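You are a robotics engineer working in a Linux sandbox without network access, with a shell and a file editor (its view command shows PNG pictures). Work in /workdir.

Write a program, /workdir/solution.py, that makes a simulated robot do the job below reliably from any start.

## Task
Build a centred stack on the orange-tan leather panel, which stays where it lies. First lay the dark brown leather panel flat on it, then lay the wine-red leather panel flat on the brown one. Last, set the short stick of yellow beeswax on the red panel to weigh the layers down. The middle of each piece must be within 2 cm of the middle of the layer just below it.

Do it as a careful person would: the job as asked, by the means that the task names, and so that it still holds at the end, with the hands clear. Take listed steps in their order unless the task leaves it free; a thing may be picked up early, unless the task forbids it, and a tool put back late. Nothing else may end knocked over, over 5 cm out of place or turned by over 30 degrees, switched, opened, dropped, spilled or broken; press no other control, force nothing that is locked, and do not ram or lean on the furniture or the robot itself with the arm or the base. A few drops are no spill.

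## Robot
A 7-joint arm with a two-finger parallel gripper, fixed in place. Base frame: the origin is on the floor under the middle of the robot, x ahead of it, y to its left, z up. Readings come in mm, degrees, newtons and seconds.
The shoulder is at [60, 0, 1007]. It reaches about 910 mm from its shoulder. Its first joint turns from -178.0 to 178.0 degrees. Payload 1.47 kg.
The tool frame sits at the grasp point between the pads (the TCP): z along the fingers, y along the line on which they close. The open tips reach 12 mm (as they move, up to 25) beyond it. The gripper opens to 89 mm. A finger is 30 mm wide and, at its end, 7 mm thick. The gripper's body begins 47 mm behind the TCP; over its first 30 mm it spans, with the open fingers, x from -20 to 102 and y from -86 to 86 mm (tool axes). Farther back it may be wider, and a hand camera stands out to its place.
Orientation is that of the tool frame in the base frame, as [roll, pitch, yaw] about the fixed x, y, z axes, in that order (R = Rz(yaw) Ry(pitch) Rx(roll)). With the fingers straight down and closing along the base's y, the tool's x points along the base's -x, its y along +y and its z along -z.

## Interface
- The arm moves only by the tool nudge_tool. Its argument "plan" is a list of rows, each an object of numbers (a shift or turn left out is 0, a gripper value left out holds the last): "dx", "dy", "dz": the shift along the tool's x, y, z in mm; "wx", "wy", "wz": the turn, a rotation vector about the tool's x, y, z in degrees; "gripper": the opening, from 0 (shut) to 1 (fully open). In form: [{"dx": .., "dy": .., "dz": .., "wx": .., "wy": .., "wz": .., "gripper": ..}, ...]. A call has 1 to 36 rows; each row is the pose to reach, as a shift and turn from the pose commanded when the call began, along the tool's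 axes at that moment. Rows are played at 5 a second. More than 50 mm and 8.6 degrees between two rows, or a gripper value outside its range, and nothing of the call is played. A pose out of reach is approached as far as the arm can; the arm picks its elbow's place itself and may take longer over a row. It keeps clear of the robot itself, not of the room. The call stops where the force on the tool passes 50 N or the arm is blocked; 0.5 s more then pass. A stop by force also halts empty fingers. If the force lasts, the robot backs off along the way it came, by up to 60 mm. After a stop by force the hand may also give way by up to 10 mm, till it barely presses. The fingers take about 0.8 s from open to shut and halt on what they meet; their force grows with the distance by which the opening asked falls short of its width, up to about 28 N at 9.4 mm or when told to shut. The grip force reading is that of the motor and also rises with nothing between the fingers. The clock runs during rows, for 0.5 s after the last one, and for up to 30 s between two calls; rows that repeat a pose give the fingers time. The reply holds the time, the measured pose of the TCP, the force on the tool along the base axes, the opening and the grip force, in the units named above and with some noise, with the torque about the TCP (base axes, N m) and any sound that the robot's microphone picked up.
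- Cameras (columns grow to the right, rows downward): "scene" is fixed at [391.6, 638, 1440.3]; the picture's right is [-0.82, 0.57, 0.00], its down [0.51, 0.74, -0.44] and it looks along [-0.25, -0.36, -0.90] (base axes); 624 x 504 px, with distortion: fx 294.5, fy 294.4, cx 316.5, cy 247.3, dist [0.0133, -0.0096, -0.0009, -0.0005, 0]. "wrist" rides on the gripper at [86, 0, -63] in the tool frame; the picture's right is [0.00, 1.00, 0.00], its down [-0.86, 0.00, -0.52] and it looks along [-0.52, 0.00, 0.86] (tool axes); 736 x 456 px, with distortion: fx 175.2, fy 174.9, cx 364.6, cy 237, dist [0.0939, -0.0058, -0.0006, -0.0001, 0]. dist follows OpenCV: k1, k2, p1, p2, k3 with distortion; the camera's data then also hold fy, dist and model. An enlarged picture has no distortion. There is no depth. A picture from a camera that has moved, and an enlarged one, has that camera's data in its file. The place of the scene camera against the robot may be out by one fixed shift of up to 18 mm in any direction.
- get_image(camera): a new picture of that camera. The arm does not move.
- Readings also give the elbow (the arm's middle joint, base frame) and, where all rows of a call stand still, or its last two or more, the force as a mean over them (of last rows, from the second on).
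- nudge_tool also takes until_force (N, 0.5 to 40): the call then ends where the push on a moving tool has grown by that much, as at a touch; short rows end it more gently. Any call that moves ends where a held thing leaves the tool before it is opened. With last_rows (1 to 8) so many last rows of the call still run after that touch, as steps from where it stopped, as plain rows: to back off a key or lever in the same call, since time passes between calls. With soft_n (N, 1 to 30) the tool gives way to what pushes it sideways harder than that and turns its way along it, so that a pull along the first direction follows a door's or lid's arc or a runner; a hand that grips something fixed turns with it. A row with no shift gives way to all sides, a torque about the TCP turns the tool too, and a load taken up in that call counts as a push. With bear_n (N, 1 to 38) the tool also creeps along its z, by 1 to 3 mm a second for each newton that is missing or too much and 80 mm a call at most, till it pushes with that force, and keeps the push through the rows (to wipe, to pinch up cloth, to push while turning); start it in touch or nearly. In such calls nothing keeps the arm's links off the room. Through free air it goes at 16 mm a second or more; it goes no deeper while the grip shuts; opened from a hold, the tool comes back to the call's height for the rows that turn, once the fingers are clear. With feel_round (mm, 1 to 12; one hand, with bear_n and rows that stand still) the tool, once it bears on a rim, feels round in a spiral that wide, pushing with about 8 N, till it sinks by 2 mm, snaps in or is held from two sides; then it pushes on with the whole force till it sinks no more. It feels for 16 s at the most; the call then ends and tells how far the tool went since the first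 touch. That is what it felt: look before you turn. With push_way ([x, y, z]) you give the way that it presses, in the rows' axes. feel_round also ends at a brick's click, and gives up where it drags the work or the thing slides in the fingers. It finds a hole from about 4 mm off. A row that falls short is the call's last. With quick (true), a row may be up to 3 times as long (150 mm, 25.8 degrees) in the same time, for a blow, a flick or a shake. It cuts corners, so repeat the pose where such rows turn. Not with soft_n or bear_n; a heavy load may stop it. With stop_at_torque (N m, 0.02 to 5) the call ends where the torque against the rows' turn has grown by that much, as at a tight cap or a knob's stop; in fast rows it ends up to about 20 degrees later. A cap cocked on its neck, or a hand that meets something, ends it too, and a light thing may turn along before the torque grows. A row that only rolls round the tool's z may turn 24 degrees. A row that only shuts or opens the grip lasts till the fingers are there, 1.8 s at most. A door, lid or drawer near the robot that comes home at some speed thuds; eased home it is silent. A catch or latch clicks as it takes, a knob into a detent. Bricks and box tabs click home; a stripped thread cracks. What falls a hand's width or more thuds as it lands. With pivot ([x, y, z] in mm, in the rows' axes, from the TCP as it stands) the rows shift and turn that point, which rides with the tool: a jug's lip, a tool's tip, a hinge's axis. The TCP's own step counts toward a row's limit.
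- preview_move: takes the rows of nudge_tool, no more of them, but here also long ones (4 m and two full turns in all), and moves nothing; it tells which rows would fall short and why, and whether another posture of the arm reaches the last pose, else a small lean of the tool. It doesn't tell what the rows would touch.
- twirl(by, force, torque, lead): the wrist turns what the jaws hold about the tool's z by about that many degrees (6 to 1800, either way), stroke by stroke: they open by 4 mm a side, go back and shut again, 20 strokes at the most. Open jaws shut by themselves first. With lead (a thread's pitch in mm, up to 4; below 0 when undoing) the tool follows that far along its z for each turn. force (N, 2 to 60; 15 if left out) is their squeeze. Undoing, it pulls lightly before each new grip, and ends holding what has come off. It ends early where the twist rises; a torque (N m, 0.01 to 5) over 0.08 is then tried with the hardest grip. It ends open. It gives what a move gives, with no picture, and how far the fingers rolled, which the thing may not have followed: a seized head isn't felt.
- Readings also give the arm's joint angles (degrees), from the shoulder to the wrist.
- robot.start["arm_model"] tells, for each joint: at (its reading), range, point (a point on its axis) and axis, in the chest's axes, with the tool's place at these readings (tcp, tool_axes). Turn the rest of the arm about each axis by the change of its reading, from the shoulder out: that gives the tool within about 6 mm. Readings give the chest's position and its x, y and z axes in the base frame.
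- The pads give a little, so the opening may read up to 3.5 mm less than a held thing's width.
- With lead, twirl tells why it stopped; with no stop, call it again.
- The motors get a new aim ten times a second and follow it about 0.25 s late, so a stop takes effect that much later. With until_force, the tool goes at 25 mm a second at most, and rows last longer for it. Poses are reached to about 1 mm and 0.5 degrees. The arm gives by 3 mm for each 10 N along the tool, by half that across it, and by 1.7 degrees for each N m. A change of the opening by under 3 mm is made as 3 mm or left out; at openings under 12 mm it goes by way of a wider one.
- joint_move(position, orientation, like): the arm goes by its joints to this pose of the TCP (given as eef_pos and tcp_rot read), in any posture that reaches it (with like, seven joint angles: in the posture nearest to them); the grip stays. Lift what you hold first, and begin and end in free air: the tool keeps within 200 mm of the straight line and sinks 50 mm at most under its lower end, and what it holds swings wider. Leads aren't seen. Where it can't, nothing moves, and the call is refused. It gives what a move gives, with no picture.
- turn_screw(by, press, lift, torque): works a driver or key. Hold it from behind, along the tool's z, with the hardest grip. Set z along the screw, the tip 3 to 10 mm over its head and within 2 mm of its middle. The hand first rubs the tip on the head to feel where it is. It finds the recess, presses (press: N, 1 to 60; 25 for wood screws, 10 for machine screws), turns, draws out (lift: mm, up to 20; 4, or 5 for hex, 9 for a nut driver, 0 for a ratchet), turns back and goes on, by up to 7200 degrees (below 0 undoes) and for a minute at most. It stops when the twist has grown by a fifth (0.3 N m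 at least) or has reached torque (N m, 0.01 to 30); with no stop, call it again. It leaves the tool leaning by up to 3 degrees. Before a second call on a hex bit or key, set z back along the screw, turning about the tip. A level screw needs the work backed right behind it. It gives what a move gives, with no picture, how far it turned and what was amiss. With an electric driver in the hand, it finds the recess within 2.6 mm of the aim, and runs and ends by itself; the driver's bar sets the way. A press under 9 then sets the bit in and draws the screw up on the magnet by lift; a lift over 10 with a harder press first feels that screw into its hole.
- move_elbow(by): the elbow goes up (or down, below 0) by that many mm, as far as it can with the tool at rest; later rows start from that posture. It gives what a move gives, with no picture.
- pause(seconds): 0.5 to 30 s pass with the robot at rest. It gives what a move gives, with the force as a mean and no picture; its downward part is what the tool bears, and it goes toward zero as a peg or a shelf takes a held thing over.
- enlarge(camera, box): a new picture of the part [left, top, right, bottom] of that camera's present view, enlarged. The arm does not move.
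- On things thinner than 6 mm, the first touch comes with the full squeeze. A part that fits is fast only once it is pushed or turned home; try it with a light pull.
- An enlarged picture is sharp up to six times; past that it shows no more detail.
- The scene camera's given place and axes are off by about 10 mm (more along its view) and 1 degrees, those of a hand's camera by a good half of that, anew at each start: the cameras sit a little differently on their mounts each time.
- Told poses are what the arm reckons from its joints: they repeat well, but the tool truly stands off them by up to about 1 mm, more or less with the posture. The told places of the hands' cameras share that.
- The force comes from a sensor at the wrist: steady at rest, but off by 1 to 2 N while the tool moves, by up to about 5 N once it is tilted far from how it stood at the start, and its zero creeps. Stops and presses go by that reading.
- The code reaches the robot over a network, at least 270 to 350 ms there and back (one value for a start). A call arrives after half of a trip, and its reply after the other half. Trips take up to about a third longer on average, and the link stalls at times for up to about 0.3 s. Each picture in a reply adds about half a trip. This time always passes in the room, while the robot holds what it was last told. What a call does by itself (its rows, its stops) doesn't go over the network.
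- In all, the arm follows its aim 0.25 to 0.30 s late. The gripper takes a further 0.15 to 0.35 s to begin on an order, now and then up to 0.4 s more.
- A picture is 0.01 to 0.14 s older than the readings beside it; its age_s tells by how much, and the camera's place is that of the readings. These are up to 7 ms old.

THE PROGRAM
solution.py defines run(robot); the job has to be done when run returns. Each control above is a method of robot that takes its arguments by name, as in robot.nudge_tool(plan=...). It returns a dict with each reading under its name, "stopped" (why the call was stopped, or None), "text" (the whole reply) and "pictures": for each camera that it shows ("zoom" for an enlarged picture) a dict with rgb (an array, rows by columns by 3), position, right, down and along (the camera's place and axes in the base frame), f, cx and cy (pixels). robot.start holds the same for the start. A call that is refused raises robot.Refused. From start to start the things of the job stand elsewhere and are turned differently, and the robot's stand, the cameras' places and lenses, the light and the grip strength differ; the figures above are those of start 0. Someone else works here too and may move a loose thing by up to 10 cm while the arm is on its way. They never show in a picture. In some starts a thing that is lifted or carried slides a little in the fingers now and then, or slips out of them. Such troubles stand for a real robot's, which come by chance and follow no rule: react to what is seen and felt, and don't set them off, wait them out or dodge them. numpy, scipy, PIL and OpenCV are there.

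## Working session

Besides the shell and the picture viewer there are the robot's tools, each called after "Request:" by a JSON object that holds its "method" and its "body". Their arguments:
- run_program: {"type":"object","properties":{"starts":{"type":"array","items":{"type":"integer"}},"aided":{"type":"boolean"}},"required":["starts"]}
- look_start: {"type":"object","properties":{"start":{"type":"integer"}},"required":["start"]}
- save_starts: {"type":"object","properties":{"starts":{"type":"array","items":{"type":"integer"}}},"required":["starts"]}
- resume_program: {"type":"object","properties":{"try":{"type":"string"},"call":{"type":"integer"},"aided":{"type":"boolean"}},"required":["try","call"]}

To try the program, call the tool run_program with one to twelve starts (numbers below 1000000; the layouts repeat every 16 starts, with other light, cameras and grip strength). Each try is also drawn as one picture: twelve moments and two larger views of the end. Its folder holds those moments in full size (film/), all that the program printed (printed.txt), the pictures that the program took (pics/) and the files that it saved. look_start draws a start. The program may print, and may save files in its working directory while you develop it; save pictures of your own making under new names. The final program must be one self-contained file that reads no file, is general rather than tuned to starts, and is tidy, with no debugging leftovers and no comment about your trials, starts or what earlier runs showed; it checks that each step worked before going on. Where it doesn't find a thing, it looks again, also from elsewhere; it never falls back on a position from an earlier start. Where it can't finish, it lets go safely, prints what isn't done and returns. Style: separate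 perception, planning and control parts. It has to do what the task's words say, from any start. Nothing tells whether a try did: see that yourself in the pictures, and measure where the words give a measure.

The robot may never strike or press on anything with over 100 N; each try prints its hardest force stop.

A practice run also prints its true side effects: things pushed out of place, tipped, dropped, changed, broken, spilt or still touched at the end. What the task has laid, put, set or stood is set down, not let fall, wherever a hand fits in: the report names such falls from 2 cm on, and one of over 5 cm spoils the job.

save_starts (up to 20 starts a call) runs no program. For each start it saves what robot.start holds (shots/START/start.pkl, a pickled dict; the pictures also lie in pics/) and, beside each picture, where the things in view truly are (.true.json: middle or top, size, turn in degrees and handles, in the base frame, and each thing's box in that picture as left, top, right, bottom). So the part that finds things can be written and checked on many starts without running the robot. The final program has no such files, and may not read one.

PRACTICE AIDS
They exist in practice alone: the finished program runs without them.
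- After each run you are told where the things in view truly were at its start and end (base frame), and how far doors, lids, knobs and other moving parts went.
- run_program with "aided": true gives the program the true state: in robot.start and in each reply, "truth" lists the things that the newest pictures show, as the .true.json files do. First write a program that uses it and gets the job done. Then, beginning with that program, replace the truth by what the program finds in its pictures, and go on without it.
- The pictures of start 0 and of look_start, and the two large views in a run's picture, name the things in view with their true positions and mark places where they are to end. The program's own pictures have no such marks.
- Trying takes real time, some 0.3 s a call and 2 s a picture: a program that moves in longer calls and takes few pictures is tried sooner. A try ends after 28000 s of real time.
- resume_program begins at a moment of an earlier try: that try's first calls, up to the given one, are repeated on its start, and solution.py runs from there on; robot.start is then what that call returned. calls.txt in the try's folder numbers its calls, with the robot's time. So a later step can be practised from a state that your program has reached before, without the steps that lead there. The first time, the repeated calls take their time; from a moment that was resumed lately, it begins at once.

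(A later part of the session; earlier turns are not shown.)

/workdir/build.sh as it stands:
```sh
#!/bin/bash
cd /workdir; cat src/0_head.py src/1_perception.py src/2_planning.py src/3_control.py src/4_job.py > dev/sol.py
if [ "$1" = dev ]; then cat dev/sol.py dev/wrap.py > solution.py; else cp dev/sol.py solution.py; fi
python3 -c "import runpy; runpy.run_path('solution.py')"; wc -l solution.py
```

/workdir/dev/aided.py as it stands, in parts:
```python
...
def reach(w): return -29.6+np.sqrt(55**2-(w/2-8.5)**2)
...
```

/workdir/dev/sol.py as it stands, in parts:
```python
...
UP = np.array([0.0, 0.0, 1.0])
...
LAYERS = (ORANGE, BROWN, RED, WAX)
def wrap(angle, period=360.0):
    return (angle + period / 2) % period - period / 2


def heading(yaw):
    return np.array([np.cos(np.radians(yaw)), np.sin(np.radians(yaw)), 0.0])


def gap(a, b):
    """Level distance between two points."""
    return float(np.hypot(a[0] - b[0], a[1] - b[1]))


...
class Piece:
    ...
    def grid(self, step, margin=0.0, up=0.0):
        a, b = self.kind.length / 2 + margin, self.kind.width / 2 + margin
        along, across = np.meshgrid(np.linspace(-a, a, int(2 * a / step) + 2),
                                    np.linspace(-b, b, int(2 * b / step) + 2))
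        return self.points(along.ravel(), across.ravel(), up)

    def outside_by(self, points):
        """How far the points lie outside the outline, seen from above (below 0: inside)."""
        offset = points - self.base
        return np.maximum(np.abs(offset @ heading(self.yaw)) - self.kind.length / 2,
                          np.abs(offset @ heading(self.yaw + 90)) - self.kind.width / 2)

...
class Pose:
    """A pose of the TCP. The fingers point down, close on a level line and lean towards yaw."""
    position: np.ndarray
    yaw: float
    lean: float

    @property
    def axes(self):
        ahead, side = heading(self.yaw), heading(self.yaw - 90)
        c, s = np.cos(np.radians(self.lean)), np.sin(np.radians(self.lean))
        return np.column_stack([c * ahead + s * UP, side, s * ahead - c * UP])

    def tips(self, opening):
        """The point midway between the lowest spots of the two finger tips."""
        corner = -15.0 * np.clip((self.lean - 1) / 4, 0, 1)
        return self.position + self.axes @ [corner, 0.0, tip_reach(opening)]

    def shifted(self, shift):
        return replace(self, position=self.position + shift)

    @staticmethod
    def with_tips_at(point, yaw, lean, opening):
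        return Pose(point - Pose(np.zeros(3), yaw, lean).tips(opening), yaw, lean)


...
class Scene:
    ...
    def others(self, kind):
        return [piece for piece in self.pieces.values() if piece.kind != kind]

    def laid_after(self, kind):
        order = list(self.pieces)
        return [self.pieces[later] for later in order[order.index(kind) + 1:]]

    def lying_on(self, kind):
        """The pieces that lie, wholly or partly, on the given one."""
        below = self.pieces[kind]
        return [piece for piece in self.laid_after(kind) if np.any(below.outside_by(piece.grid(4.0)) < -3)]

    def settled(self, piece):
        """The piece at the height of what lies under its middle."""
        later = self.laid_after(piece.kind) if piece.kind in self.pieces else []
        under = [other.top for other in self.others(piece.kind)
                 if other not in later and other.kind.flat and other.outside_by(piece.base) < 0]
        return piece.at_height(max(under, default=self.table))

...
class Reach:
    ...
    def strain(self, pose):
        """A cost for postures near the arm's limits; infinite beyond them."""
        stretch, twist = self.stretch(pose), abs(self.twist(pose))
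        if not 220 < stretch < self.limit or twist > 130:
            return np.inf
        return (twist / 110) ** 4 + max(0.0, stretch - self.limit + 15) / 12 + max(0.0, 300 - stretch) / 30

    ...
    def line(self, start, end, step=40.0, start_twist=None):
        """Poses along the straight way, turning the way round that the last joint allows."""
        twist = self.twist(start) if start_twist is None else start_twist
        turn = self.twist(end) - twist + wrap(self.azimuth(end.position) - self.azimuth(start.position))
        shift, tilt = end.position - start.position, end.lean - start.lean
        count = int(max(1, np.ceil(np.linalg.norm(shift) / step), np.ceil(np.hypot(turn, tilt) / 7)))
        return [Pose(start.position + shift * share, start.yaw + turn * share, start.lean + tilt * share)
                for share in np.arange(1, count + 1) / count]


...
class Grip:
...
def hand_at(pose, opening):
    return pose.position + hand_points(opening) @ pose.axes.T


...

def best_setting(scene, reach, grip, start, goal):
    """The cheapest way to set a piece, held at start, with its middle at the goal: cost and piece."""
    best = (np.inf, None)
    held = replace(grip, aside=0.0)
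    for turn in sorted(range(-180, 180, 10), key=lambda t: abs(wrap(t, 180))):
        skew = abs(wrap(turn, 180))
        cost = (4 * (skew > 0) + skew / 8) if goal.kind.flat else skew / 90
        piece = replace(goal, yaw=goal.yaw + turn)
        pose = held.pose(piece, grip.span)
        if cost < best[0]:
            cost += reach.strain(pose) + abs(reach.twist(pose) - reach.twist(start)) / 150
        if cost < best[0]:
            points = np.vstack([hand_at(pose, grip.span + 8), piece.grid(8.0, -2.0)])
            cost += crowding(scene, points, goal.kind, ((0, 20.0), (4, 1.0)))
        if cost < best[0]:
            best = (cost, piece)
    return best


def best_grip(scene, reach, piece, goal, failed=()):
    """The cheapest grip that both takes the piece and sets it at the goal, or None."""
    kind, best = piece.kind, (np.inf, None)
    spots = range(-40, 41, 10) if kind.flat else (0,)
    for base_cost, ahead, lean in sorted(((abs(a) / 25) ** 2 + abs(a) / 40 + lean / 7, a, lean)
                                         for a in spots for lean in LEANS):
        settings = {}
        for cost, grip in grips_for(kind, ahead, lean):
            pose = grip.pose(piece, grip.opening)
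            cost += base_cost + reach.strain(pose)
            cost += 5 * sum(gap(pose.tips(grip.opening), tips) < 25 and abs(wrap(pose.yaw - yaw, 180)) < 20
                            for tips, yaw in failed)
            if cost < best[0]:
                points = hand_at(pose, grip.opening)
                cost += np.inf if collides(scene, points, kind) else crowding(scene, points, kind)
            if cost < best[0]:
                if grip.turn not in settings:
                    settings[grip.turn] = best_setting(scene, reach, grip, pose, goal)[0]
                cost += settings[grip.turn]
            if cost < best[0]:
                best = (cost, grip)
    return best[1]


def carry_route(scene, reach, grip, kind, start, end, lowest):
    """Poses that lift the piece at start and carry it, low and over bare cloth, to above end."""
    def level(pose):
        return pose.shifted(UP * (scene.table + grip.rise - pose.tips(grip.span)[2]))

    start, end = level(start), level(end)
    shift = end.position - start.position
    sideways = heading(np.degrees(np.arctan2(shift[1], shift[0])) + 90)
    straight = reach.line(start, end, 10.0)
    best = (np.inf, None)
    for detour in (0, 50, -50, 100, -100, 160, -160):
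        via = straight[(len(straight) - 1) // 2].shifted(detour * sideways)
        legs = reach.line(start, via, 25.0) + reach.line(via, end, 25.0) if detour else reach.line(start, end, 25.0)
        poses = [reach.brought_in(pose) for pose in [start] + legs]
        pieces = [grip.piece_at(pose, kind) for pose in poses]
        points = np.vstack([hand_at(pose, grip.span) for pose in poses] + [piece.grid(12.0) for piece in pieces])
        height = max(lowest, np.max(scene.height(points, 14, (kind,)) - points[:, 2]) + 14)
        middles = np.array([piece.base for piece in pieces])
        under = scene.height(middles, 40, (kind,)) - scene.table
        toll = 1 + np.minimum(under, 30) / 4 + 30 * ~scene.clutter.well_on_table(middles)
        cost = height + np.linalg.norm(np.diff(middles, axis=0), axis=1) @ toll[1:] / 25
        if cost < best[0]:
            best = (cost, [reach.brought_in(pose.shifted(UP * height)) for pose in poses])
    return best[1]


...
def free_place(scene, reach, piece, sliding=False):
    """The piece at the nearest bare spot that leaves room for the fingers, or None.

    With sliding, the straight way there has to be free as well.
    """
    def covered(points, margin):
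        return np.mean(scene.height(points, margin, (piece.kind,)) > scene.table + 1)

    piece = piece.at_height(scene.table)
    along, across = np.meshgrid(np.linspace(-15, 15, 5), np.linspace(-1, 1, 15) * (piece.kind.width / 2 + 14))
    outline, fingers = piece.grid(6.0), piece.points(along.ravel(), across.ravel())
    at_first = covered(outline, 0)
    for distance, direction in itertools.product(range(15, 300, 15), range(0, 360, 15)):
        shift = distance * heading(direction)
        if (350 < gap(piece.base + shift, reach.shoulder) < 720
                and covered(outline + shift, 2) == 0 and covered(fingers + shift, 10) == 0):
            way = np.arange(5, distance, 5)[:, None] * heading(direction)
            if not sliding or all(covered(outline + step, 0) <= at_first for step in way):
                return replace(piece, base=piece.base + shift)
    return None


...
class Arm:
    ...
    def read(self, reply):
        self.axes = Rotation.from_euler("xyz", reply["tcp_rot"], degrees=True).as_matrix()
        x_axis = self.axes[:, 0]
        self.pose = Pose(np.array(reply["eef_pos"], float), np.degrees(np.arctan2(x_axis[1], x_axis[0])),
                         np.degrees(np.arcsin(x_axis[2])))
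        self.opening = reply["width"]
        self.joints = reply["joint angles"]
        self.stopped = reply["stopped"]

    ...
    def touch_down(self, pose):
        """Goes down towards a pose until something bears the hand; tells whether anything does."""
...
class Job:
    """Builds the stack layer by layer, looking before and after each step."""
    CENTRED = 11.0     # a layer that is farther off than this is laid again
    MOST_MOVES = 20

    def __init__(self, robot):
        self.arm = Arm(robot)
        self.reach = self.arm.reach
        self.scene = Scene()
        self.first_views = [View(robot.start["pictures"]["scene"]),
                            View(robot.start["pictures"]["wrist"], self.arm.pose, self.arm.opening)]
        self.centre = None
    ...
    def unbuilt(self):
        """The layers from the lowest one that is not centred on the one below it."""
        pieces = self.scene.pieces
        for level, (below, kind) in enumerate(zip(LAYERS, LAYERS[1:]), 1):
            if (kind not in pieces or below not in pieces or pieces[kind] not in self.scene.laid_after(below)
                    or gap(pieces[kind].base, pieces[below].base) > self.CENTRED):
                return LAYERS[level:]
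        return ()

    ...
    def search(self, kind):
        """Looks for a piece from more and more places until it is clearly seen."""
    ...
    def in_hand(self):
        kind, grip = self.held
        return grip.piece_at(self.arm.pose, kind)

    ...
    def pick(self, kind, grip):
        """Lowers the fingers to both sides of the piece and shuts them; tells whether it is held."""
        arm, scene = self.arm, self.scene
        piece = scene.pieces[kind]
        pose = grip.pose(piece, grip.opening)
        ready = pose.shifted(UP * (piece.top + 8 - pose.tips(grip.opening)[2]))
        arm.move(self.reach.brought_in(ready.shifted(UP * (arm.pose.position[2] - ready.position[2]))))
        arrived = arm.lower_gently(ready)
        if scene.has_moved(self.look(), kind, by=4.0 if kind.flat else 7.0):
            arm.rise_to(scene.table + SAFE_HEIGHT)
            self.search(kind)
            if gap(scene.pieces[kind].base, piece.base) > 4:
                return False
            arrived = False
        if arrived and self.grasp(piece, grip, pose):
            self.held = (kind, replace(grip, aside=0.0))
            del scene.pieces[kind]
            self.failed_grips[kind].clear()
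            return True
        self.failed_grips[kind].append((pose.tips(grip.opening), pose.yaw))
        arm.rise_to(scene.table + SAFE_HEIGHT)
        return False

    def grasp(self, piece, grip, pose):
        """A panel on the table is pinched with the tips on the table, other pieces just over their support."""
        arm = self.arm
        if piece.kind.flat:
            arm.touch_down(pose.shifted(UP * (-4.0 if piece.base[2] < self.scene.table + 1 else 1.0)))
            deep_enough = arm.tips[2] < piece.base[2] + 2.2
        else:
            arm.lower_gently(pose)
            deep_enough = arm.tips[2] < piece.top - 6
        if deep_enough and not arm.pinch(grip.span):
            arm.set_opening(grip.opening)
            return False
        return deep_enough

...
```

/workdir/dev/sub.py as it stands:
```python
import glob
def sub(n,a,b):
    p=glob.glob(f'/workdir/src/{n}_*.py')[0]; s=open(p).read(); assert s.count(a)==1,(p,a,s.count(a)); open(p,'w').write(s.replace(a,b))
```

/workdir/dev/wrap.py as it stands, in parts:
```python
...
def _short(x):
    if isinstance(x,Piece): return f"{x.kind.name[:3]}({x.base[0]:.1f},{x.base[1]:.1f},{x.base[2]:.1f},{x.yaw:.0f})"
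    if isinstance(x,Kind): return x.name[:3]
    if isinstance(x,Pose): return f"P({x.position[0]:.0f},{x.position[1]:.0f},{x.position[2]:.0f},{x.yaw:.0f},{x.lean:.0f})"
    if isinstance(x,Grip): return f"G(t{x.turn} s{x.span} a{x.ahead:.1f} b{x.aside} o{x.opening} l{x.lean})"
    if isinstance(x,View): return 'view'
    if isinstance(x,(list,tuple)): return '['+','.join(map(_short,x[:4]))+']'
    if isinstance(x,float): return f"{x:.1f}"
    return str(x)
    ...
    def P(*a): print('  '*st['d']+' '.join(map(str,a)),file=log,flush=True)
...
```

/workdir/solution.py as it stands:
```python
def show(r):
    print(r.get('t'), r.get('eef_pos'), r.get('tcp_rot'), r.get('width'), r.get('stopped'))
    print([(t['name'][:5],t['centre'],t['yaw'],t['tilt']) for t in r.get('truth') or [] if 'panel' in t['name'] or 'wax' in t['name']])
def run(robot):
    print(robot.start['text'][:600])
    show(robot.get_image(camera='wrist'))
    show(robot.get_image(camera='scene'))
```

```bash
cd /workdir && python3 - <<'EOF'
import glob,re
for f in sorted(glob.glob('runs/01[0-8]*/log.txt')):
    L=open(f).read().split('\n')
    for i,l in enumerate(L):
        if 'held thing left' in l:
            pk=[x for x in L[:i] if x.startswith('> pick')][-1]
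            ctx=[x for x in L[:i] if x.strip().startswith('>')][-1].strip()
            ins=[x for x in L[i:] if '< inspect' in x]
            k=pk.split()[2]
            app=[x for x in L[:i] if x.startswith('< approach')][-1]
            g=lambda s,k:(re.search(k+r'\(([^)]*)\)',s) or [0,''])[1]
            print(f[5:-8],k,pk.split(' ',3)[3],ctx[:14],re.search(r'row \d+',l)[0],'from',g(app,k),'to',g(ins[0],k) if ins else '', 'ora',g(app,'ora'))
EOF
grep -hE "look .*\('[sb]', [-0-9]+, [-0-9]+, [0-9]+, [-0-9]+, [0-9]+\)" runs/01[0-8]*/log.txt | grep -oE "\('[sb]', [-0-9]+, [-0-9]+, [0-9]+, [-0-9]+, [0-9]+\)" | awk -F', ' '{gsub(/\)/,"",$6); if ($6>=2) print $1,$4,$6}' | sort | uniq -c | sort -k4 -n | tail -30
```

```text
010_start3 bro G(t0 s66 a0.0 b0 o76 l0) > carry_to P(2 row 6 from 111.1,485.5,759.9,131 to 131.6,491.8,759.9,119 ora 213.9,571.2,759.9,79
010_start3 bro G(t0 s66 a-30.0 b0 o76 l0) > touch_down P row 5 from 139.6,495.0,759.9,120 to 209.9,574.8,762.9,77 ora 213.9,571.2,759.9,79
010_start3 red G(t0 s66 a10.0 b0 o74 l20) > carry_to P(2 row 12 from 267.3,324.9,759.9,140 to 200.7,494.5,759.9,89 ora 212.8,569.9,759.9,80
011_start1 bro G(t0 s66 a0.0 b0 o76 l0) > carry_to P(1 row 6 from 144.7,556.4,759.7,131 to 174.6,604.7,759.7,136 ora 244.9,693.4,759.7,138
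011_start1 red G(t0 s66 a0.0 b0 o76 l4) > carry_to P(1 row 5 from 377.5,560.2,759.7,140 to 375.7,561.9,759.7,141 ora 245.1,694.1,759.7,138
011_start4 bee G(t90 s60 a0.0 b0.0 o82 l4) > carry_to P(2 row 5 from 104.0,587.5,760.6,1 to 101.4,590.3,760.6,-0 ora 306.3,670.5,760.6,165
012_start10 red G(t0 s66 a0.0 b0 o76 l0) > carry_to P(1 row 4 from 268.1,470.2,759.6,140 to 232.8,629.0,759.6,55 ora 170.7,668.4,759.6,55
012_start10 red G(t0 s66 a-20.0 b0 o76 l0) > carry_to P(2 row 3 from 232.8,625.3,759.6,54 to 253.4,634.6,759.6,55 ora 170.7,668.4,759.6,55
012_start5 red G(t0 s66 a0.0 b0 o76 l0) > carry_to P(4 row 9 from 438.4,97.6,759.9,95 to 440.6,133.9,759.9,73 ora 463.6,363.7,759.9,170
012_start5 red G(t0 s66 a0.0 b0 o76 l0) > carry_to P(4 row 5 from 441.0,134.1,759.9,73 to 456.0,319.4,759.9,169 ora 463.6,363.7,759.9,170
012_start5 red G(t180 s66 a0.0 b0 o74 l0) > hover red(46 row 3 from 421.3,287.4,759.9,167 to 460.4,360.5,765.9,-191 ora 463.6,363.7,759.9,170
012_start7 red G(t0 s66 a40.0 b0 o76 l4) > touch_down P row 5 from 293.5,421.5,761.9,140 to 314.5,684.7,767.9,129 ora 315.7,680.0,761.9,129
012_start8 bro G(t0 s66 a0.0 b0 o76 l0) > carry_to P(7 row 6 from 201.5,632.1,759.8,131 to 134.2,621.8,759.8,174 ora 77.6,565.2,759.8,174
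012_start8 bro G(t180 s66 a30.0 b0 o76 l4) > touch_down P row 7 from 131.6,622.0,759.8,174 to 169.8,579.3,759.8,-2 ora 77.5,565.5,759.8,174
012_start8 bro G(t180 s66 a30.0 b0 o76 l4) > touch_down P row 5 from 133.8,638.3,759.8,175 to 169.8,579.3,759.8,-2 ora 77.5,565.5,759.8,174
012_start8 bro G(t180 s66 a10.0 b0 o76 l8) > carry_to P(5 row 8 from 134.7,652.7,759.8,178 to 169.8,579.3,759.8,-2 ora 77.5,565.5,759.8,174
012_start8 red G(t180 s66 a40.0 b0 o76 l4) > touch_down P row 5 from 419.9,441.0,759.8,140 to 580.1,321.3,759.8,143 ora 77.8,565.2,759.8,174
012_start8 red G(t180 s66 a0.0 b0 o76 l0) > touch_down P row 3 from 580.3,322.8,759.8,143 to 77.4,567.8,765.8,-6 ora 77.8,565.2,759.8,174
015_start13 bro G(t0 s66 a0.0 b0 o76 l0) > carry_to P(6 row 8 from 435.9,439.8,759.9,86 to 502.8,425.9,759.9,60 ora 602.6,412.0,759.9,-1
015_start13 red G(t0 s66 a0.0 b0 o76 l0) > carry_to P(6 row 7 from 430.6,299.9,759.9,95 to 462.3,302.5,759.9,95 ora 602.3,411.6,759.9,-1
015_start14 red G(t0 s66 a20.0 b0 o76 l8) > carry_to P(5 row 9 from 484.3,217.8,759.6,95 to 501.4,269.7,759.6,87 ora 633.7,384.7,759.6,63
015_start14 red G(t0 s66 a0.0 b0 o76 l0) > carry_to P(6 row 5 from 501.9,269.2,759.6,87 to 563.9,381.8,759.6,64 ora 633.7,384.7,759.6,63
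015_start8 bro G(t0 s66 a0.0 b0 o76 l0) > carry_to P(8 row 5 from 201.4,632.2,759.9,131 to 201.3,633.5,759.9,131 ora 77.6,565.2,759.9,174
015_start8 bro G(t0 s66 a0.0 b0 o76 l0) > carry_to P(8 row 8 from 201.5,633.0,759.9,131 to 130.4,641.9,759.9,155 ora 77.6,565.2,759.9,174
015_start8 red G(t0 s66 a-10.0 b0 o74 l0) > carry_to P(6 row 11 from 427.7,450.1,759.9,140 to 302.0,559.7,759.9,150 ora 76.1,565.0,759.9,174
016_start25 red G(t0 s66 a0.0 b0 o76 l0) > carry_to P(4 row 6 from 230.3,675.1,759.7,140 to 278.0,673.2,759.7,140 ora 425.0,576.5,759.7,137
016_start53 bro G(t0 s66 a0.0 b0 o76 l0) > carry_to P(4 row 9 from 525.0,218.4,759.8,86 to 504.6,264.0,759.8,57 ora 463.5,364.0,759.8,170
016_start53 red G(t180 s66 a0.0 b0 o76 l0) > carry_to P(4 row 8 from 437.8,98.6,759.8,95 to 445.4,190.9,759.8,121 ora 463.5,364.0,759.8,170
016_start62 bee G(t180 s40 a0.0 b0.0 o62 l0) > carry_to P(6 row 8 from 424.0,381.7,760.1,144 to 451.9,382.6,760.1,157 ora 631.6,387.4,760.1,64
017_start108 red G(t0 s66 a0.0 b0 o74 l0) > touch_down P row 3 from 281.9,361.2,760.1,140 to 198.3,463.1,766.1,70 ora 197.7,462.0,760.1,70
017_start109 bro G(t0 s66 a0.0 b0 o76 l0) > carry_to P(6 row 6 from 435.4,439.2,759.7,86 to 462.8,434.2,759.7,72 ora 602.3,411.1,759.7,-0
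      1 ('s' 779 2
      1 ('s' 789 2
      1 ('s' 792 2
      2 ('s' 776 2
      3 ('s' 764 2
      1 ('b' 780 3
      1 ('b' 792 3
      1 ('s' 772 3
      1 ('s' 868 3
      6 ('s' 763 3
      1 ('b' 787 4
      1 ('b' 799 4
      1 ('s' 781 4
      1 ('s' 794 4
      1 ('s' 796 4
      1 ('s' 848 4
      1 ('s' 855 4
      1 ('s' 877 4
      3 ('s' 766 4
      1 ('s' 788 5
      2 ('s' 772 5
      1 ('s' 780 6
      1 ('s' 801 6
      3 ('s' 765 6
      8 ('s' 766 7
```

```bash
cd /workdir && cp -r src dev/src_v1 && python3 - <<'EOF'
import sys
sys.path.insert(0,'dev')
from sub import sub
sub(0, '''    """A pose of the TCP. The fingers point down, close on a level line and lean towards yaw."""
    position: np.ndarray
    yaw: float
    lean: float

    @property
    def axes(self):
        ahead, side = heading(self.yaw), heading(self.yaw - 90)
        c, s = np.cos(np.radians(self.lean)), np.sin(np.radians(self.lean))
        return np.column_stack([c * ahead + s * UP, side, s * ahead - c * UP])
''', '''    """A pose of the TCP. The fingers point down and lean towards yaw; bank raises the left one."""
    position: np.ndarray
    yaw: float
    lean: float
    bank: float = 0.0

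    @property
    def axes(self):
        c, s = np.cos(np.radians(self.bank)), np.sin(np.radians(self.bank))
        ahead, right = heading(self.yaw), heading(self.yaw - 90)
        side, up = c * right - s * UP, c * UP + s * right
        c, s = np.cos(np.radians(self.lean)), np.sin(np.radians(self.lean))
        return np.column_stack([c * ahead + s * up, side, s * ahead - c * up])
''')
sub(0, '''    def with_tips_at(point, yaw, lean, opening):
        return Pose(point - Pose(np.zeros(3), yaw, lean).tips(opening), yaw, lean)
''', '''    def with_tips_at(point, yaw, lean, opening, bank=0.0):
        return Pose(point - Pose(np.zeros(3), yaw, lean, bank).tips(opening), yaw, lean, bank)

    @staticmethod
    def from_axes(position, axes):
        side = axes[:, 1]
        yaw = wrap(np.degrees(np.arctan2(side[1], side[0])) + 90)
        lean = np.degrees(np.arcsin(axes[:, 2] @ heading(yaw)))
        return Pose(position, yaw, lean, np.degrees(np.arcsin(-side[2])))
''')
sub(3, '''        x_axis = self.axes[:, 0]
        self.pose = Pose(np.array(reply["eef_pos"], float), np.degrees(np.arctan2(x_axis[1], x_axis[0])),
                         np.degrees(np.arcsin(x_axis[2])))
''', '''        self.pose = Pose.from_axes(np.array(reply["eef_pos"], float), self.axes)
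''')
sub(2, '''        shift, tilt = end.position - start.position, end.lean - start.lean
        count = int(max(1, np.ceil(np.linalg.norm(shift) / step), np.ceil(np.hypot(turn, tilt) / 7)))
        return [Pose(start.position + shift * share, start.yaw + turn * share, start.lean + tilt * share)
                for share in np.arange(1, count + 1) / count]
''', '''        angles = np.array([start.yaw, start.lean, start.bank])
        shift, turns = end.position - start.position, np.array([turn, end.lean - start.lean, end.bank - start.bank])
        count = int(max(1, np.ceil(np.linalg.norm(shift) / step), np.ceil(np.linalg.norm(turns) / 7)))
        return [Pose(start.position + shift * share, *(angles + turns * share))
                for share in np.arange(1, count + 1) / count]
''')
sub(2, '''    lean: float

    def pose(self, piece, opening):
        yaw = piece.yaw + self.turn
        tips = piece.base + self.ahead * heading(yaw) + self.aside * heading(yaw + 90) + self.rise * UP
        return Pose.with_tips_at(tips, yaw, self.lean, opening)
''', '''    lean: float
    steps: tuple = (0.0, 0.0)   # further rise of the left and the right tip, where a layer is under that edge

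    def pose(self, piece, opening):
        yaw, (left, right) = piece.yaw + self.turn, self.steps
        tips = (piece.base + self.ahead * heading(yaw) + self.aside * heading(yaw + 90)
                + (self.rise + (left + right) / 2) * UP)
        return Pose.with_tips_at(tips, yaw, self.lean, opening, np.degrees((left - right) / (opening + 9)))

    def shut(self):
        """The grip once the pads have centred the piece and lifted it."""
        return replace(self, aside=0.0, steps=(0.0, 0.0))
''')
sub(2, '''def best_setting(scene, reach, grip, start, goal):
    """The cheapest way to set a piece, held at start, with its middle at the goal: cost and piece."""
    best = (np.inf, None)
    held = replace(grip, aside=0.0)
''', '''def stepped(grip, piece, layers):
    """The grip on a panel that lies aslant on other layers, with each tip kept above these."""
    yaw, steps = piece.yaw + grip.turn, []
    for side in (1, -1):
        edge = (piece.base + (grip.ahead + np.linspace(-17, 17, 5))[:, None] * heading(yaw)
                + side * (grip.span / 2 - 1) * heading(yaw + 90))
        tops = [layer.top + 0.6 for layer in layers if np.any(layer.outside_by(edge) < 1)]
        steps.append(max(tops, default=piece.base[2]) - piece.base[2])
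    return replace(grip, steps=tuple(steps))


def best_setting(scene, reach, grip, start, goal):
    """The cheapest way to set a piece, held at start, with its middle at the goal: cost and piece."""
    best = (np.inf, None)
    held = grip.shut()
''')
sub(2, '''    spots = range(-40, 41, 10) if kind.flat else (0,)
''', '''    spots = range(-40, 41, 10) if kind.flat else (0,)
    props = [layer for layer in scene.lying_under(kind) if kind.flat and layer.top > piece.base[2] + 1]
''')
sub(2, '''            pose = grip.pose(piece, grip.opening)
            cost += base_cost + reach.strain(pose)
''', '''            grip = stepped(grip, piece, props) if props else grip
            pose = grip.pose(piece, grip.opening)
            cost += base_cost + reach.strain(pose) + max(grip.steps) / 3 + min(grip.steps)
''')
sub(2, '''        points = np.vstack([hand_at(pose, grip.span) for pose in poses] + [piece.grid(12.0) for piece in pieces])
''', '''        points = np.vstack([hand_at(pose, grip.span) for pose in poses]
                           + [piece.grid(12.0, up=-sag) for piece in pieces])
''')
sub(2, '''    start, end = level(start), level(end)
    shift''', '''    start, end = level(start), level(end)
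    sag = 8.0 if kind.flat else 18.0   # how far the piece may come to hang lower as it slides in the fingers
    shift''')
sub(1, '''    def settled(self, piece):
        """The piece at the height of what lies under its middle."""
        later = self.laid_after(piece.kind) if piece.kind in self.pieces else []
        under = [other.top for other in self.others(piece.kind)
                 if other not in later and other.kind.flat and other.outside_by(piece.base) < 0]
''', '''    def lying_under(self, kind):
        return [piece for piece in self.others(kind) if self.pieces[kind] in self.lying_on(piece.kind)]

    def settled(self, piece):
        """The piece at the height of what lies under its middle."""
        later = self.laid_after(piece.kind) if piece.kind in self.pieces else []
        under = [other.top for other in self.others(piece.kind)
                 if other not in later and other.kind.flat and other.outside_by(piece.base) < -4]
''')
sub(4, '''            self.held = (kind, replace(grip, aside=0.0))''', '''            self.held = (kind, grip.shut())''')
sub(4, '''            arm.touch_down(pose.shifted(UP * (-4.0 if piece.base[2] < self.scene.table + 1 else 1.0)))
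            deep_enough = arm.tips[2] < piece.base[2] + 2.2
''', '''            on_table = piece.base[2] + min(grip.steps) < self.scene.table + 1
            arm.touch_down(pose.shifted(UP * (-4.0 if on_table else 1.0)))
            deep_enough = arm.tips[2] < pose.tips(grip.opening)[2] + 2.2
''')
sub(4, '''    CENTRED = 11.0     # a layer that is farther off than this is laid again
''', '''    CENTRED = 11.0           # a layer that is farther off than this is laid again,
    CENTRED_COVERED = 15.0   # or than this, once others lie on it
''')
sub(4, '''            if (kind not in pieces or below not in pieces or pieces[kind] not in self.scene.laid_after(below)
                    or gap(pieces[kind].base, pieces[below].base) > self.CENTRED):
                return LAYERS[level:]
''', '''            if kind not in pieces or below not in pieces or pieces[kind] not in self.scene.laid_after(below):
                return LAYERS[level:]
            limit = self.CENTRED_COVERED if self.scene.lying_on(kind) else self.CENTRED
            if gap(pieces[kind].base, pieces[below].base) > limit:
                return LAYERS[level:]
''')
sub(2, '''    at_first = covered(outline, 0)
    for distance, direction in itertools.product(range(15, 300, 15), range(0, 360, 15)):
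        shift = distance * heading(direction)
        if (350 < gap(piece.base + shift, reach.shoulder) < 720
                and covered(outline + shift, 2) == 0 and covered(fingers + shift, 10) == 0):
''', '''    at_first = covered(outline, 0)
    farthest = max(720.0, gap(piece.base, reach.shoulder) + 15)
    for room, distance, direction in itertools.product((2,) if sliding else (30, 2), range(15, 300, 15),
                                                       range(0, 360, 15)):
        shift = distance * heading(direction)
        if (350 < gap(piece.base + shift, reach.shoulder) < farthest
                and covered(outline + shift, room) == 0 and covered(fingers + shift, 10) == 0):
''')
EOF
sed -i 's/return f"G(t{x.turn} s{x.span} a{x.ahead:.1f} b{x.aside} o{x.opening} l{x.lean})"/return f"G(t{x.turn} s{x.span} a{x.ahead:.1f} b{x.aside} o{x.opening} l{x.lean}"+(f" st{x.steps[0]:.0f},{x.steps[1]:.0f})" if any(x.steps) else ")")/' dev/wrap.py
./build.sh; python3 - <<'EOF'
import runpy,numpy as np
g=runpy.run_path('/workdir/solution.py'); P=g['Pose']
for a in [(30,20,4),(-170,0,-3),(100,40,0)]:
    p=P(np.zeros(3),*a); q=P.from_axes(p.position,p.axes); print(a,q.yaw,q.lean,q.bank,np.linalg.det(p.axes), (p.axes@[0,-40,0])[2])
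EOF
cat > dev/force.py <<'EOF'

# ---- dev: lay each piece askew once, half on the stack
_done=set(); _rng=np.random.default_rng()
_goal=Job.goal_for; _inspect=Job.inspect; _deliver=Job.deliver; _off={}
def deliver(self,below):
    kind=self.held[0]
    if below is not None and kind not in _off:
        layer=self.scene.pieces[below]; d=self.in_hand().base-layer.base
        side=np.sign(d@heading(layer.yaw+90)); end=np.sign(d@heading(layer.yaw))
        if not kind.flat: a,b,t=_rng.uniform(0,30),_rng.uniform(32,44),_rng.uniform(-30,30)
        elif _rng.random()<0.75: a,b,t=_rng.uniform(0,40),_rng.uniform(30,58),_rng.uniform(-15,15)
        else: a,b,t=_rng.uniform(65,110),_rng.uniform(0,25),_rng.uniform(-15,15)
        _off[kind]=(end*a*heading(layer.yaw)+side*b*heading(layer.yaw+90),t)
        print(kind.name,'askew',round(a),round(b),round(t))
    return _deliver(self,below)
def goal_for(self,kind,below):
    g=_goal(self,kind,below)
    if kind in _off and kind not in _done and below is not None:
        g=replace(g,base=g.base+_off[kind][0],yaw=g.yaw+_off[kind][1])
    return g
def inspect(self,kind):
    if kind in _off: _done.add(kind)
    return _inspect(self,kind)
Job.deliver=deliver; Job.goal_for=goal_for; Job.inspect=inspect
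EOF
cat dev/sol.py dev/force.py dev/wrap.py > solution.py; python3 -c "import runpy; runpy.run_path('solution.py')"
```

```text
1423 solution.py
(30, 20, 4) 30.0 20.0 4.0 1.0 2.790258949765012
(-170, 0, -3) -170.0 1.9124791876746056e-16 -3.0000000000000004 0.9999999999999997 -2.0934382497177535
(100, 40, 0) 100.0 39.99999999999999 -0.0 0.9999999999999997 0.0
```

Request:
{"method": "run_program", "body": {"starts": [113,117,119,125], "aided": true}}

```text
start 113: the program ran to its end; ended at 238 s after 139 calls; force stops 0; side effects: none; picture: runs/022_start113/film.png
truly, at the start (base frame, mm): stiff leather panel middle [144.0, 556.0, 761.0], turned -139.0 degrees; stiff leather panel middle [245.0, 693.0, 761.0], turned -132.0 degrees; stiff leather panel middle [377.0, 559.0, 761.0], turned -130.0 degrees; beeswax block middle [30.0, 528.0, 770.0], turned -124.0 degrees; felt dauber middle [186.0, 359.0, 787.0], turned -135.0 degrees; stiff leather panel middle [384.0, 443.0, 761.0], turned -137.0 degrees; nail brush middle [278.0, 267.0, 777.0], turned -45.0 degrees; zip tape middle [373.0, 686.0, 762.0], turned to -0.0 degrees (shut 0.0, open 100.0); zip tape middle [336.0, 733.0, 761.0], turned to 0.0 degrees (shut 0.0, open 100.0); two-way coil zip middle [408.0, 638.0, 764.0], turned -135.0 degrees; zip tape middle [295.0, 778.0, 762.0], turned to 0.0 degrees (shut 0.0, open 100.0); zip tape middle [447.0, 593.0, 762.0], turned to 0.0 degrees (shut 0.0, open 100.0); fine metal zip middle [393.0, 722.0, 764.0], turned -135.0 degrees; zip tape middle [349.0, 767.0, 763.0], turned to -0.0 degrees (shut 0.0, open 100.0); zip tape middle [429.0, 672.0, 765.0], turned to -0.1 degrees (shut 0.0, open 100.0)
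truly, at the end (base frame, mm): stiff leather panel middle [244.0, 694.0, 764.0], turned -132.0 degrees; stiff leather panel middle [245.0, 694.0, 761.0], turned -132.0 degrees; stiff leather panel middle [245.0, 694.0, 767.0], turned -132.0 degrees; beeswax block middle [239.0, 695.0, 779.0], turned -43.0 degrees; zip pull middle [306.0, 768.0, 765.0], turned to -0.0 degrees (shut 0.0, open 165.0); zip tape middle [336.0, 733.0, 761.0], turned to 0.0 degrees (shut 0.0, open 100.0); zip slider middle [298.0, 776.0, 762.0], slid to -0.0 (shut 0.0, open 312.0); zip tape middle [295.0, 778.0, 762.0], turned to 0.0 degrees (shut 0.0, open 100.0); zip tape middle [373.0, 686.0, 762.0], turned to -0.0 degrees (shut 0.0, open 100.0); zip tape middle [349.0, 767.0, 763.0], turned to -0.0 degrees (shut 0.0, open 100.0); zip tape middle [302.0, 817.0, 764.0], turned to 0.0 degrees (shut 0.0, open 100.0); fine metal zip middle [393.0, 722.0, 764.0], turned -135.0 degrees; zip tape middle [362.0, 785.0, 762.0], turned to 0.0 degrees (shut 0.0, open 100.0); zip tape middle [322.0, 831.0, 763.0], turned to -0.0 degrees (shut 0.0, open 100.0); zip tape middle [403.0, 739.0, 762.0], turned to -0.0 degrees (shut 0.0, open 100.0); two-way coil zip middle [408.0, 638.0, 764.0], turned -135.0 degrees
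truly, parts that move: zip tape turns from 0 (shut) to 100 (open) degrees: -0 at the start, -0 to -0 on the way, -0 at the end; zip tape turns from 0 (shut) to 100 (open) degrees: 0 at the start, 0 to 0 on the way, 0 at the end; zip tape turns from 0 (shut) to 100 (open) degrees: 0 at the start, 0 to 0 on the way, 0 at the end; zip tape turns from 0 (shut) to 100 (open) degrees: 0 at the start, 0 to 0 on the way, 0 at the end; zip tape turns from 0 (shut) to 100 (open) degrees: -0 at the start, -0 to -0 on the way, -0 at the end; zip tape turns from 0 (shut) to 100 (open) degrees: -0.1 at the start, -0.1 to -0.1 on the way, -0.1 at the end; zip tape turns from 0 (shut) to 100 (open) degrees: 0 at the start, 0 to 0 on the way, 0 at the end; zip tape turns from 0 (shut) to 100 (open) degrees: 0 at the start, 0 to 0 on the way, 0 at the end
brown panel askew 36 40 -8
red panel askew 71 14 14
beeswax askew 15 38 8
The brown panel lies 0 mm off the middle of the orange panel.
The red panel lies 1 mm off the middle of the brown panel.
The beeswax lies 5 mm off the middle of the red panel.

start 117: the program ran to its end; ended at 295 s after 173 calls; force stops 0; side effects: none; picture: runs/022_start117/film.png
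truly, at the start (base frame, mm): stiff leather panel middle [525.0, 219.0, 761.0], turned 176.0 degrees; stiff leather panel middle [464.0, 364.0, 761.0], turned 80.0 degrees; stiff leather panel middle [438.0, 98.0, 761.0], turned -175.0 degrees; beeswax block middle [311.0, 406.0, 770.0], turned -78.0 degrees; nail brush middle [335.0, 32.0, 777.0], turned -90.0 degrees; empty bobbin middle [450.0, -48.0, 766.0], turned -100.0 degrees; felt dauber middle [335.0, 162.0, 787.0], turned 180.0 degrees; empty bobbin middle [500.0, -48.0, 766.0], turned -140.0 degrees; stiff leather panel middle [535.0, 82.0, 761.0], turned 178.0 degrees; empty bobbin middle [550.0, -48.0, 766.0], turned 180.0 degrees; job card middle [482.0, -147.0, 761.0], turned -176.0 degrees; ink pad middle [365.0, -248.0, 768.0], turned 180.0 degrees; zip tape middle [675.0, 31.0, 763.0], turned to -0.0 degrees (shut 0.0, open 100.0); zip tape middle [680.0, 95.0, 762.0], turned to -0.0 degrees (shut 0.0, open 100.0); rubber stamp middle [530.0, -268.0, 799.0], turned -100.0 degrees; zip tape middle [710.0, 50.0, 762.0], turned to 0.0 degrees (shut 0.0, open 100.0)
truly, at the end (base frame, mm): stiff leather panel middle [464.0, 363.0, 764.0], turned 79.0 degrees; stiff leather panel middle [464.0, 364.0, 761.0], turned 80.0 degrees; stiff leather panel middle [467.0, 362.0, 767.0], turned -99.0 degrees; beeswax block middle [468.0, 362.0, 779.0], turned -9.0 degrees; felt dauber middle [335.0, 162.0, 787.0], turned 180.0 degrees; zip tape middle [706.0, 331.0, 761.0], turned to 0.0 degrees (shut 0.0, open 100.0); zip tape middle [709.0, 391.0, 762.0], turned to 0.0 degrees (shut 0.0, open 100.0); zip tape middle [739.0, 346.0, 763.0], turned to -0.0 degrees (shut 0.0, open 100.0); zip tape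 middle [741.0, 414.0, 764.0], turned to 0.0 degrees (shut 0.0, open 100.0); fine metal zip middle [739.0, 283.0, 764.0], turned -180.0 degrees; stiff leather panel middle [535.0, 82.0, 761.0], turned 178.0 degrees; zip tape middle [761.0, 349.0, 762.0], turned to 0.0 degrees (shut 0.0, open 100.0); zip tape middle [757.0, 287.0, 762.0], turned to -0.0 degrees (shut 0.0, open 100.0); zip tape middle [765.0, 410.0, 763.0], turned to -0.0 degrees (shut 0.0, open 100.0); zip tape middle [790.0, 341.0, 762.0], turned to -0.5 degrees (shut 0.0, open 100.0); zip tape middle [786.0, 286.0, 762.0], turned to 0.0 degrees (shut 0.0, open 100.0)
truly, parts that move: zip tape turns from 0 (shut) to 100 (open) degrees: -0 at the start, -0 to -0 on the way, -0 at the end; zip tape turns from 0 (shut) to 100 (open) degrees: -0 at the start, -0 to -0 on the way, -0 at the end; zip tape turns from 0 (shut) to 100 (open) degrees: 0 at the start, 0 to 0 on the way, 0 at the end; zip tape turns from 0 (shut) to 100 (open) degrees: -0 at the start, -0 to -0 on the way, -0 at the end; zip tape turns from 0 (shut) to 100 (open) degrees: 0 at the start, 0 to 0 on the way, 0 at the end; zip tape turns from 0 (shut) to 100 (open) degrees: 0 at the start, 0 to 0 on the way, 0 at the end; zip tape turns from 0 (shut) to 100 (open) degrees: -0.1 at the start, -0.1 to -0.1 on the way, -0.1 at the end; zip tape turns from 0 (shut) to 100 (open) degrees: 0 at the start, 0 to 0 on the way, 0 at the end
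brown panel askew 23 49 -2
red panel askew 10 39 -13
beeswax askew 0 34 21
The brown panel lies 1 mm off the middle of the orange panel.
The red panel lies 3 mm off the middle of the brown panel.
The beeswax lies 0 mm off the middle of the red panel.

start 119: the program ran to its end; ended at 244 s after 133 calls; force stops 0; side effects: none; picture: runs/022_start119/film.png
truly, at the start (base frame, mm): stiff leather panel middle [252.0, 617.0, 761.0], turned -139.0 degrees; stiff leather panel middle [314.0, 680.0, 761.0], turned 39.0 degrees; stiff leather panel middle [293.0, 421.0, 761.0], turned -130.0 degrees; beeswax block middle [88.0, 604.0, 770.0], turned 22.0 degrees; felt dauber middle [171.0, 444.0, 787.0], turned -135.0 degrees
truly, at the end (base frame, mm): stiff leather panel middle [311.0, 679.0, 764.0], turned -141.0 degrees; stiff leather panel middle [316.0, 682.0, 767.0], turned -141.0 degrees; beeswax block middle [316.0, 686.0, 779.0], turned 129.0 degrees; zip tape middle [408.0, 721.0, 762.0], turned to -0.0 degrees (shut 0.0, open 100.0); zip tape middle [371.0, 768.0, 761.0], turned to 0.0 degrees (shut 0.0, open 100.0); zip pull middle [341.0, 803.0, 765.0], turned to -0.0 degrees (shut 0.0, open 165.0); zip slider middle [333.0, 811.0, 762.0], slid to -0.0 (shut 0.0, open 312.0); fine metal zip middle [428.0, 758.0, 764.0], turned -135.0 degrees; zip tape middle [330.0, 813.0, 762.0], turned to 0.0 degrees (shut 0.0, open 100.0); two-way coil zip middle [443.0, 674.0, 764.0], turned -135.0 degrees; zip tape middle [384.0, 803.0, 763.0], turned to -0.0 degrees (shut 0.0, open 100.0); zip pull middle [466.0, 709.0, 768.0], turned to -0.0 degrees (shut 0.0, open 165.0); zip tape middle [464.0, 708.0, 765.0], turned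 to -0.1 degrees (shut 0.0, open 100.0); zip tape middle [438.0, 774.0, 762.0], turned to -0.0 degrees (shut 0.0, open 100.0); zip slider middle [470.0, 704.0, 765.0], slid to 0.0 (shut 0.0, open 176.0); zip tape middle [397.0, 820.0, 762.0], turned to 0.0 degrees (shut 0.0, open 100.0)
truly, parts that move: zip tape turns from 0 (shut) to 100 (open) degrees: -0 at the start, -0 to -0 on the way, -0 at the end; zip tape turns from 0 (shut) to 100 (open) degrees: 0 at the start, 0 to 0 on the way, 0 at the end; zip pull turns from 0 (shut) to 165 (open) degrees: -0 at the start, -0 to -0 on the way, -0 at the end; zip slider slides from 0 (shut) to 312 (open) mm: -0 at the start, -0 to -0 on the way, -0 at the end; zip tape turns from 0 (shut) to 100 (open) degrees: 0 at the start, 0 to 0 on the way, 0 at the end; zip tape turns from 0 (shut) to 100 (open) degrees: -0 at the start, -0 to -0 on the way, -0 at the end; zip pull turns from 0 (shut) to 165 (open) degrees: -0 at the start, -0 to -0 on the way, -0 at the end; zip pull turns from 0 (shut) to 165 (open) degrees: -0 at the start, -0 to -0 on the way, -0 at the end
brown panel askew 76 19 -13
red panel askew 10 40 1
beeswax askew 23 33 -12
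The brown panel lies 2 mm off the middle of the orange panel.
The red panel lies 1 mm off the middle of the brown panel.
The beeswax lies 3 mm off the middle of the red panel.

start 125: the program ran to its end; ended at 285 s after 153 calls; force stops 0; side effects: none; picture: runs/022_start125/film.png
truly, at the start (base frame, mm): stiff leather panel middle [435.0, 440.0, 761.0], turned 176.0 degrees; stiff leather panel middle [602.0, 412.0, 761.0], turned 90.0 degrees; stiff leather panel middle [430.0, 300.0, 761.0], turned -175.0 degrees; beeswax block middle [335.0, 470.0, 770.0], turned -100.0 degrees; felt dauber middle [335.0, 360.0, 787.0], turned 180.0 degrees; nail brush middle [335.0, 230.0, 777.0], turned -90.0 degrees; empty bobbin middle [450.0, 150.0, 766.0], turned -100.0 degrees; stiff leather panel middle [535.0, 280.0, 761.0], turned 178.0 degrees; empty bobbin middle [500.0, 150.0, 766.0], turned -140.0 degrees; empty bobbin middle [550.0, 150.0, 766.0], turned 180.0 degrees; job card middle [482.0, 51.0, 761.0], turned -176.0 degrees; ink pad middle [365.0, -50.0, 768.0], turned 180.0 degrees
truly, at the end (base frame, mm): stiff leather panel middle [601.0, 409.0, 764.0], turned 89.0 degrees; stiff leather panel middle [602.0, 410.0, 761.0], turned 90.0 degrees; stiff leather panel middle [602.0, 410.0, 767.0], turned 90.0 degrees; beeswax block middle [604.0, 414.0, 779.0], turned 180.0 degrees; zip tape middle [709.0, 391.0, 762.0], turned to 0.0 degrees (shut 0.0, open 100.0); zip slider middle [709.0, 388.0, 762.0], slid to -0.0 (shut 0.0, open 312.0); zip pull middle [709.0, 376.0, 765.0], turned to -0.0 degrees (shut 0.0, open 165.0); zip tape middle [741.0, 414.0, 764.0], turned to 0.0 degrees (shut 0.0, open 100.0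); zip tape middle [706.0, 330.0, 761.0], turned to 0.0 degrees (shut 0.0, open 100.0); zip tape middle [739.0, 346.0, 763.0], turned to -0.0 degrees (shut 0.0, open 100.0); stiff leather panel middle [535.0, 280.0, 761.0], turned 178.0 degrees; zip pull middle [764.0, 434.0, 765.0], turned to -0.0 degrees (shut 0.0, open 165.0); zip slider middle [763.0, 424.0, 762.0], slid to -0.0 (shut 0.0, open 364.0); zip tape middle [765.0, 409.0, 763.0], turned to -0.0 degrees (shut 0.0, open 100.0); zip tape middle [761.0, 349.0, 762.0], turned to 0.0 degrees (shut 0.0, open 100.0); zip tape middle [699.0, 271.0, 762.0], turned to -0.0 degrees (shut 0.0, open 100.0)
truly, parts that move: zip tape turns from 0 (shut) to 100 (open) degrees: 0 at the start, 0 to 0 on the way, 0 at the end; zip pull turns from 0 (shut) to 165 (open) degrees: -0 at the start, -0 to -0 on the way, -0 at the end; zip slider slides from 0 (shut) to 312 (open) mm: -0 at the start, -0 to -0 on the way, -0 at the end; zip tape turns from 0 (shut) to 100 (open) degrees: 0 at the start, 0 to 0 on the way, 0 at the end; zip tape turns from 0 (shut) to 100 (open) degrees: 0 at the start, 0 to 0 on the way, 0 at the end; zip tape turns from 0 (shut) to 100 (open) degrees: -0 at the start, -0 to -0 on the way, -0 at the end; zip tape turns from 0 (shut) to 100 (open) degrees: -0 at the start, -0 to -0 on the way, -0 at the end; zip pull turns from 0 (shut) to 165 (open) degrees: -0 at the start, -0 to -0 on the way, -0 at the end
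brown panel askew 78 11 -3
red panel askew 37 35 -15
beeswax askew 26 40 -22
The brown panel lies 1 mm off the middle of the orange panel.
The red panel lies 1 mm off the middle of the brown panel.
The beeswax lies 2 mm off the middle of the red panel.
```

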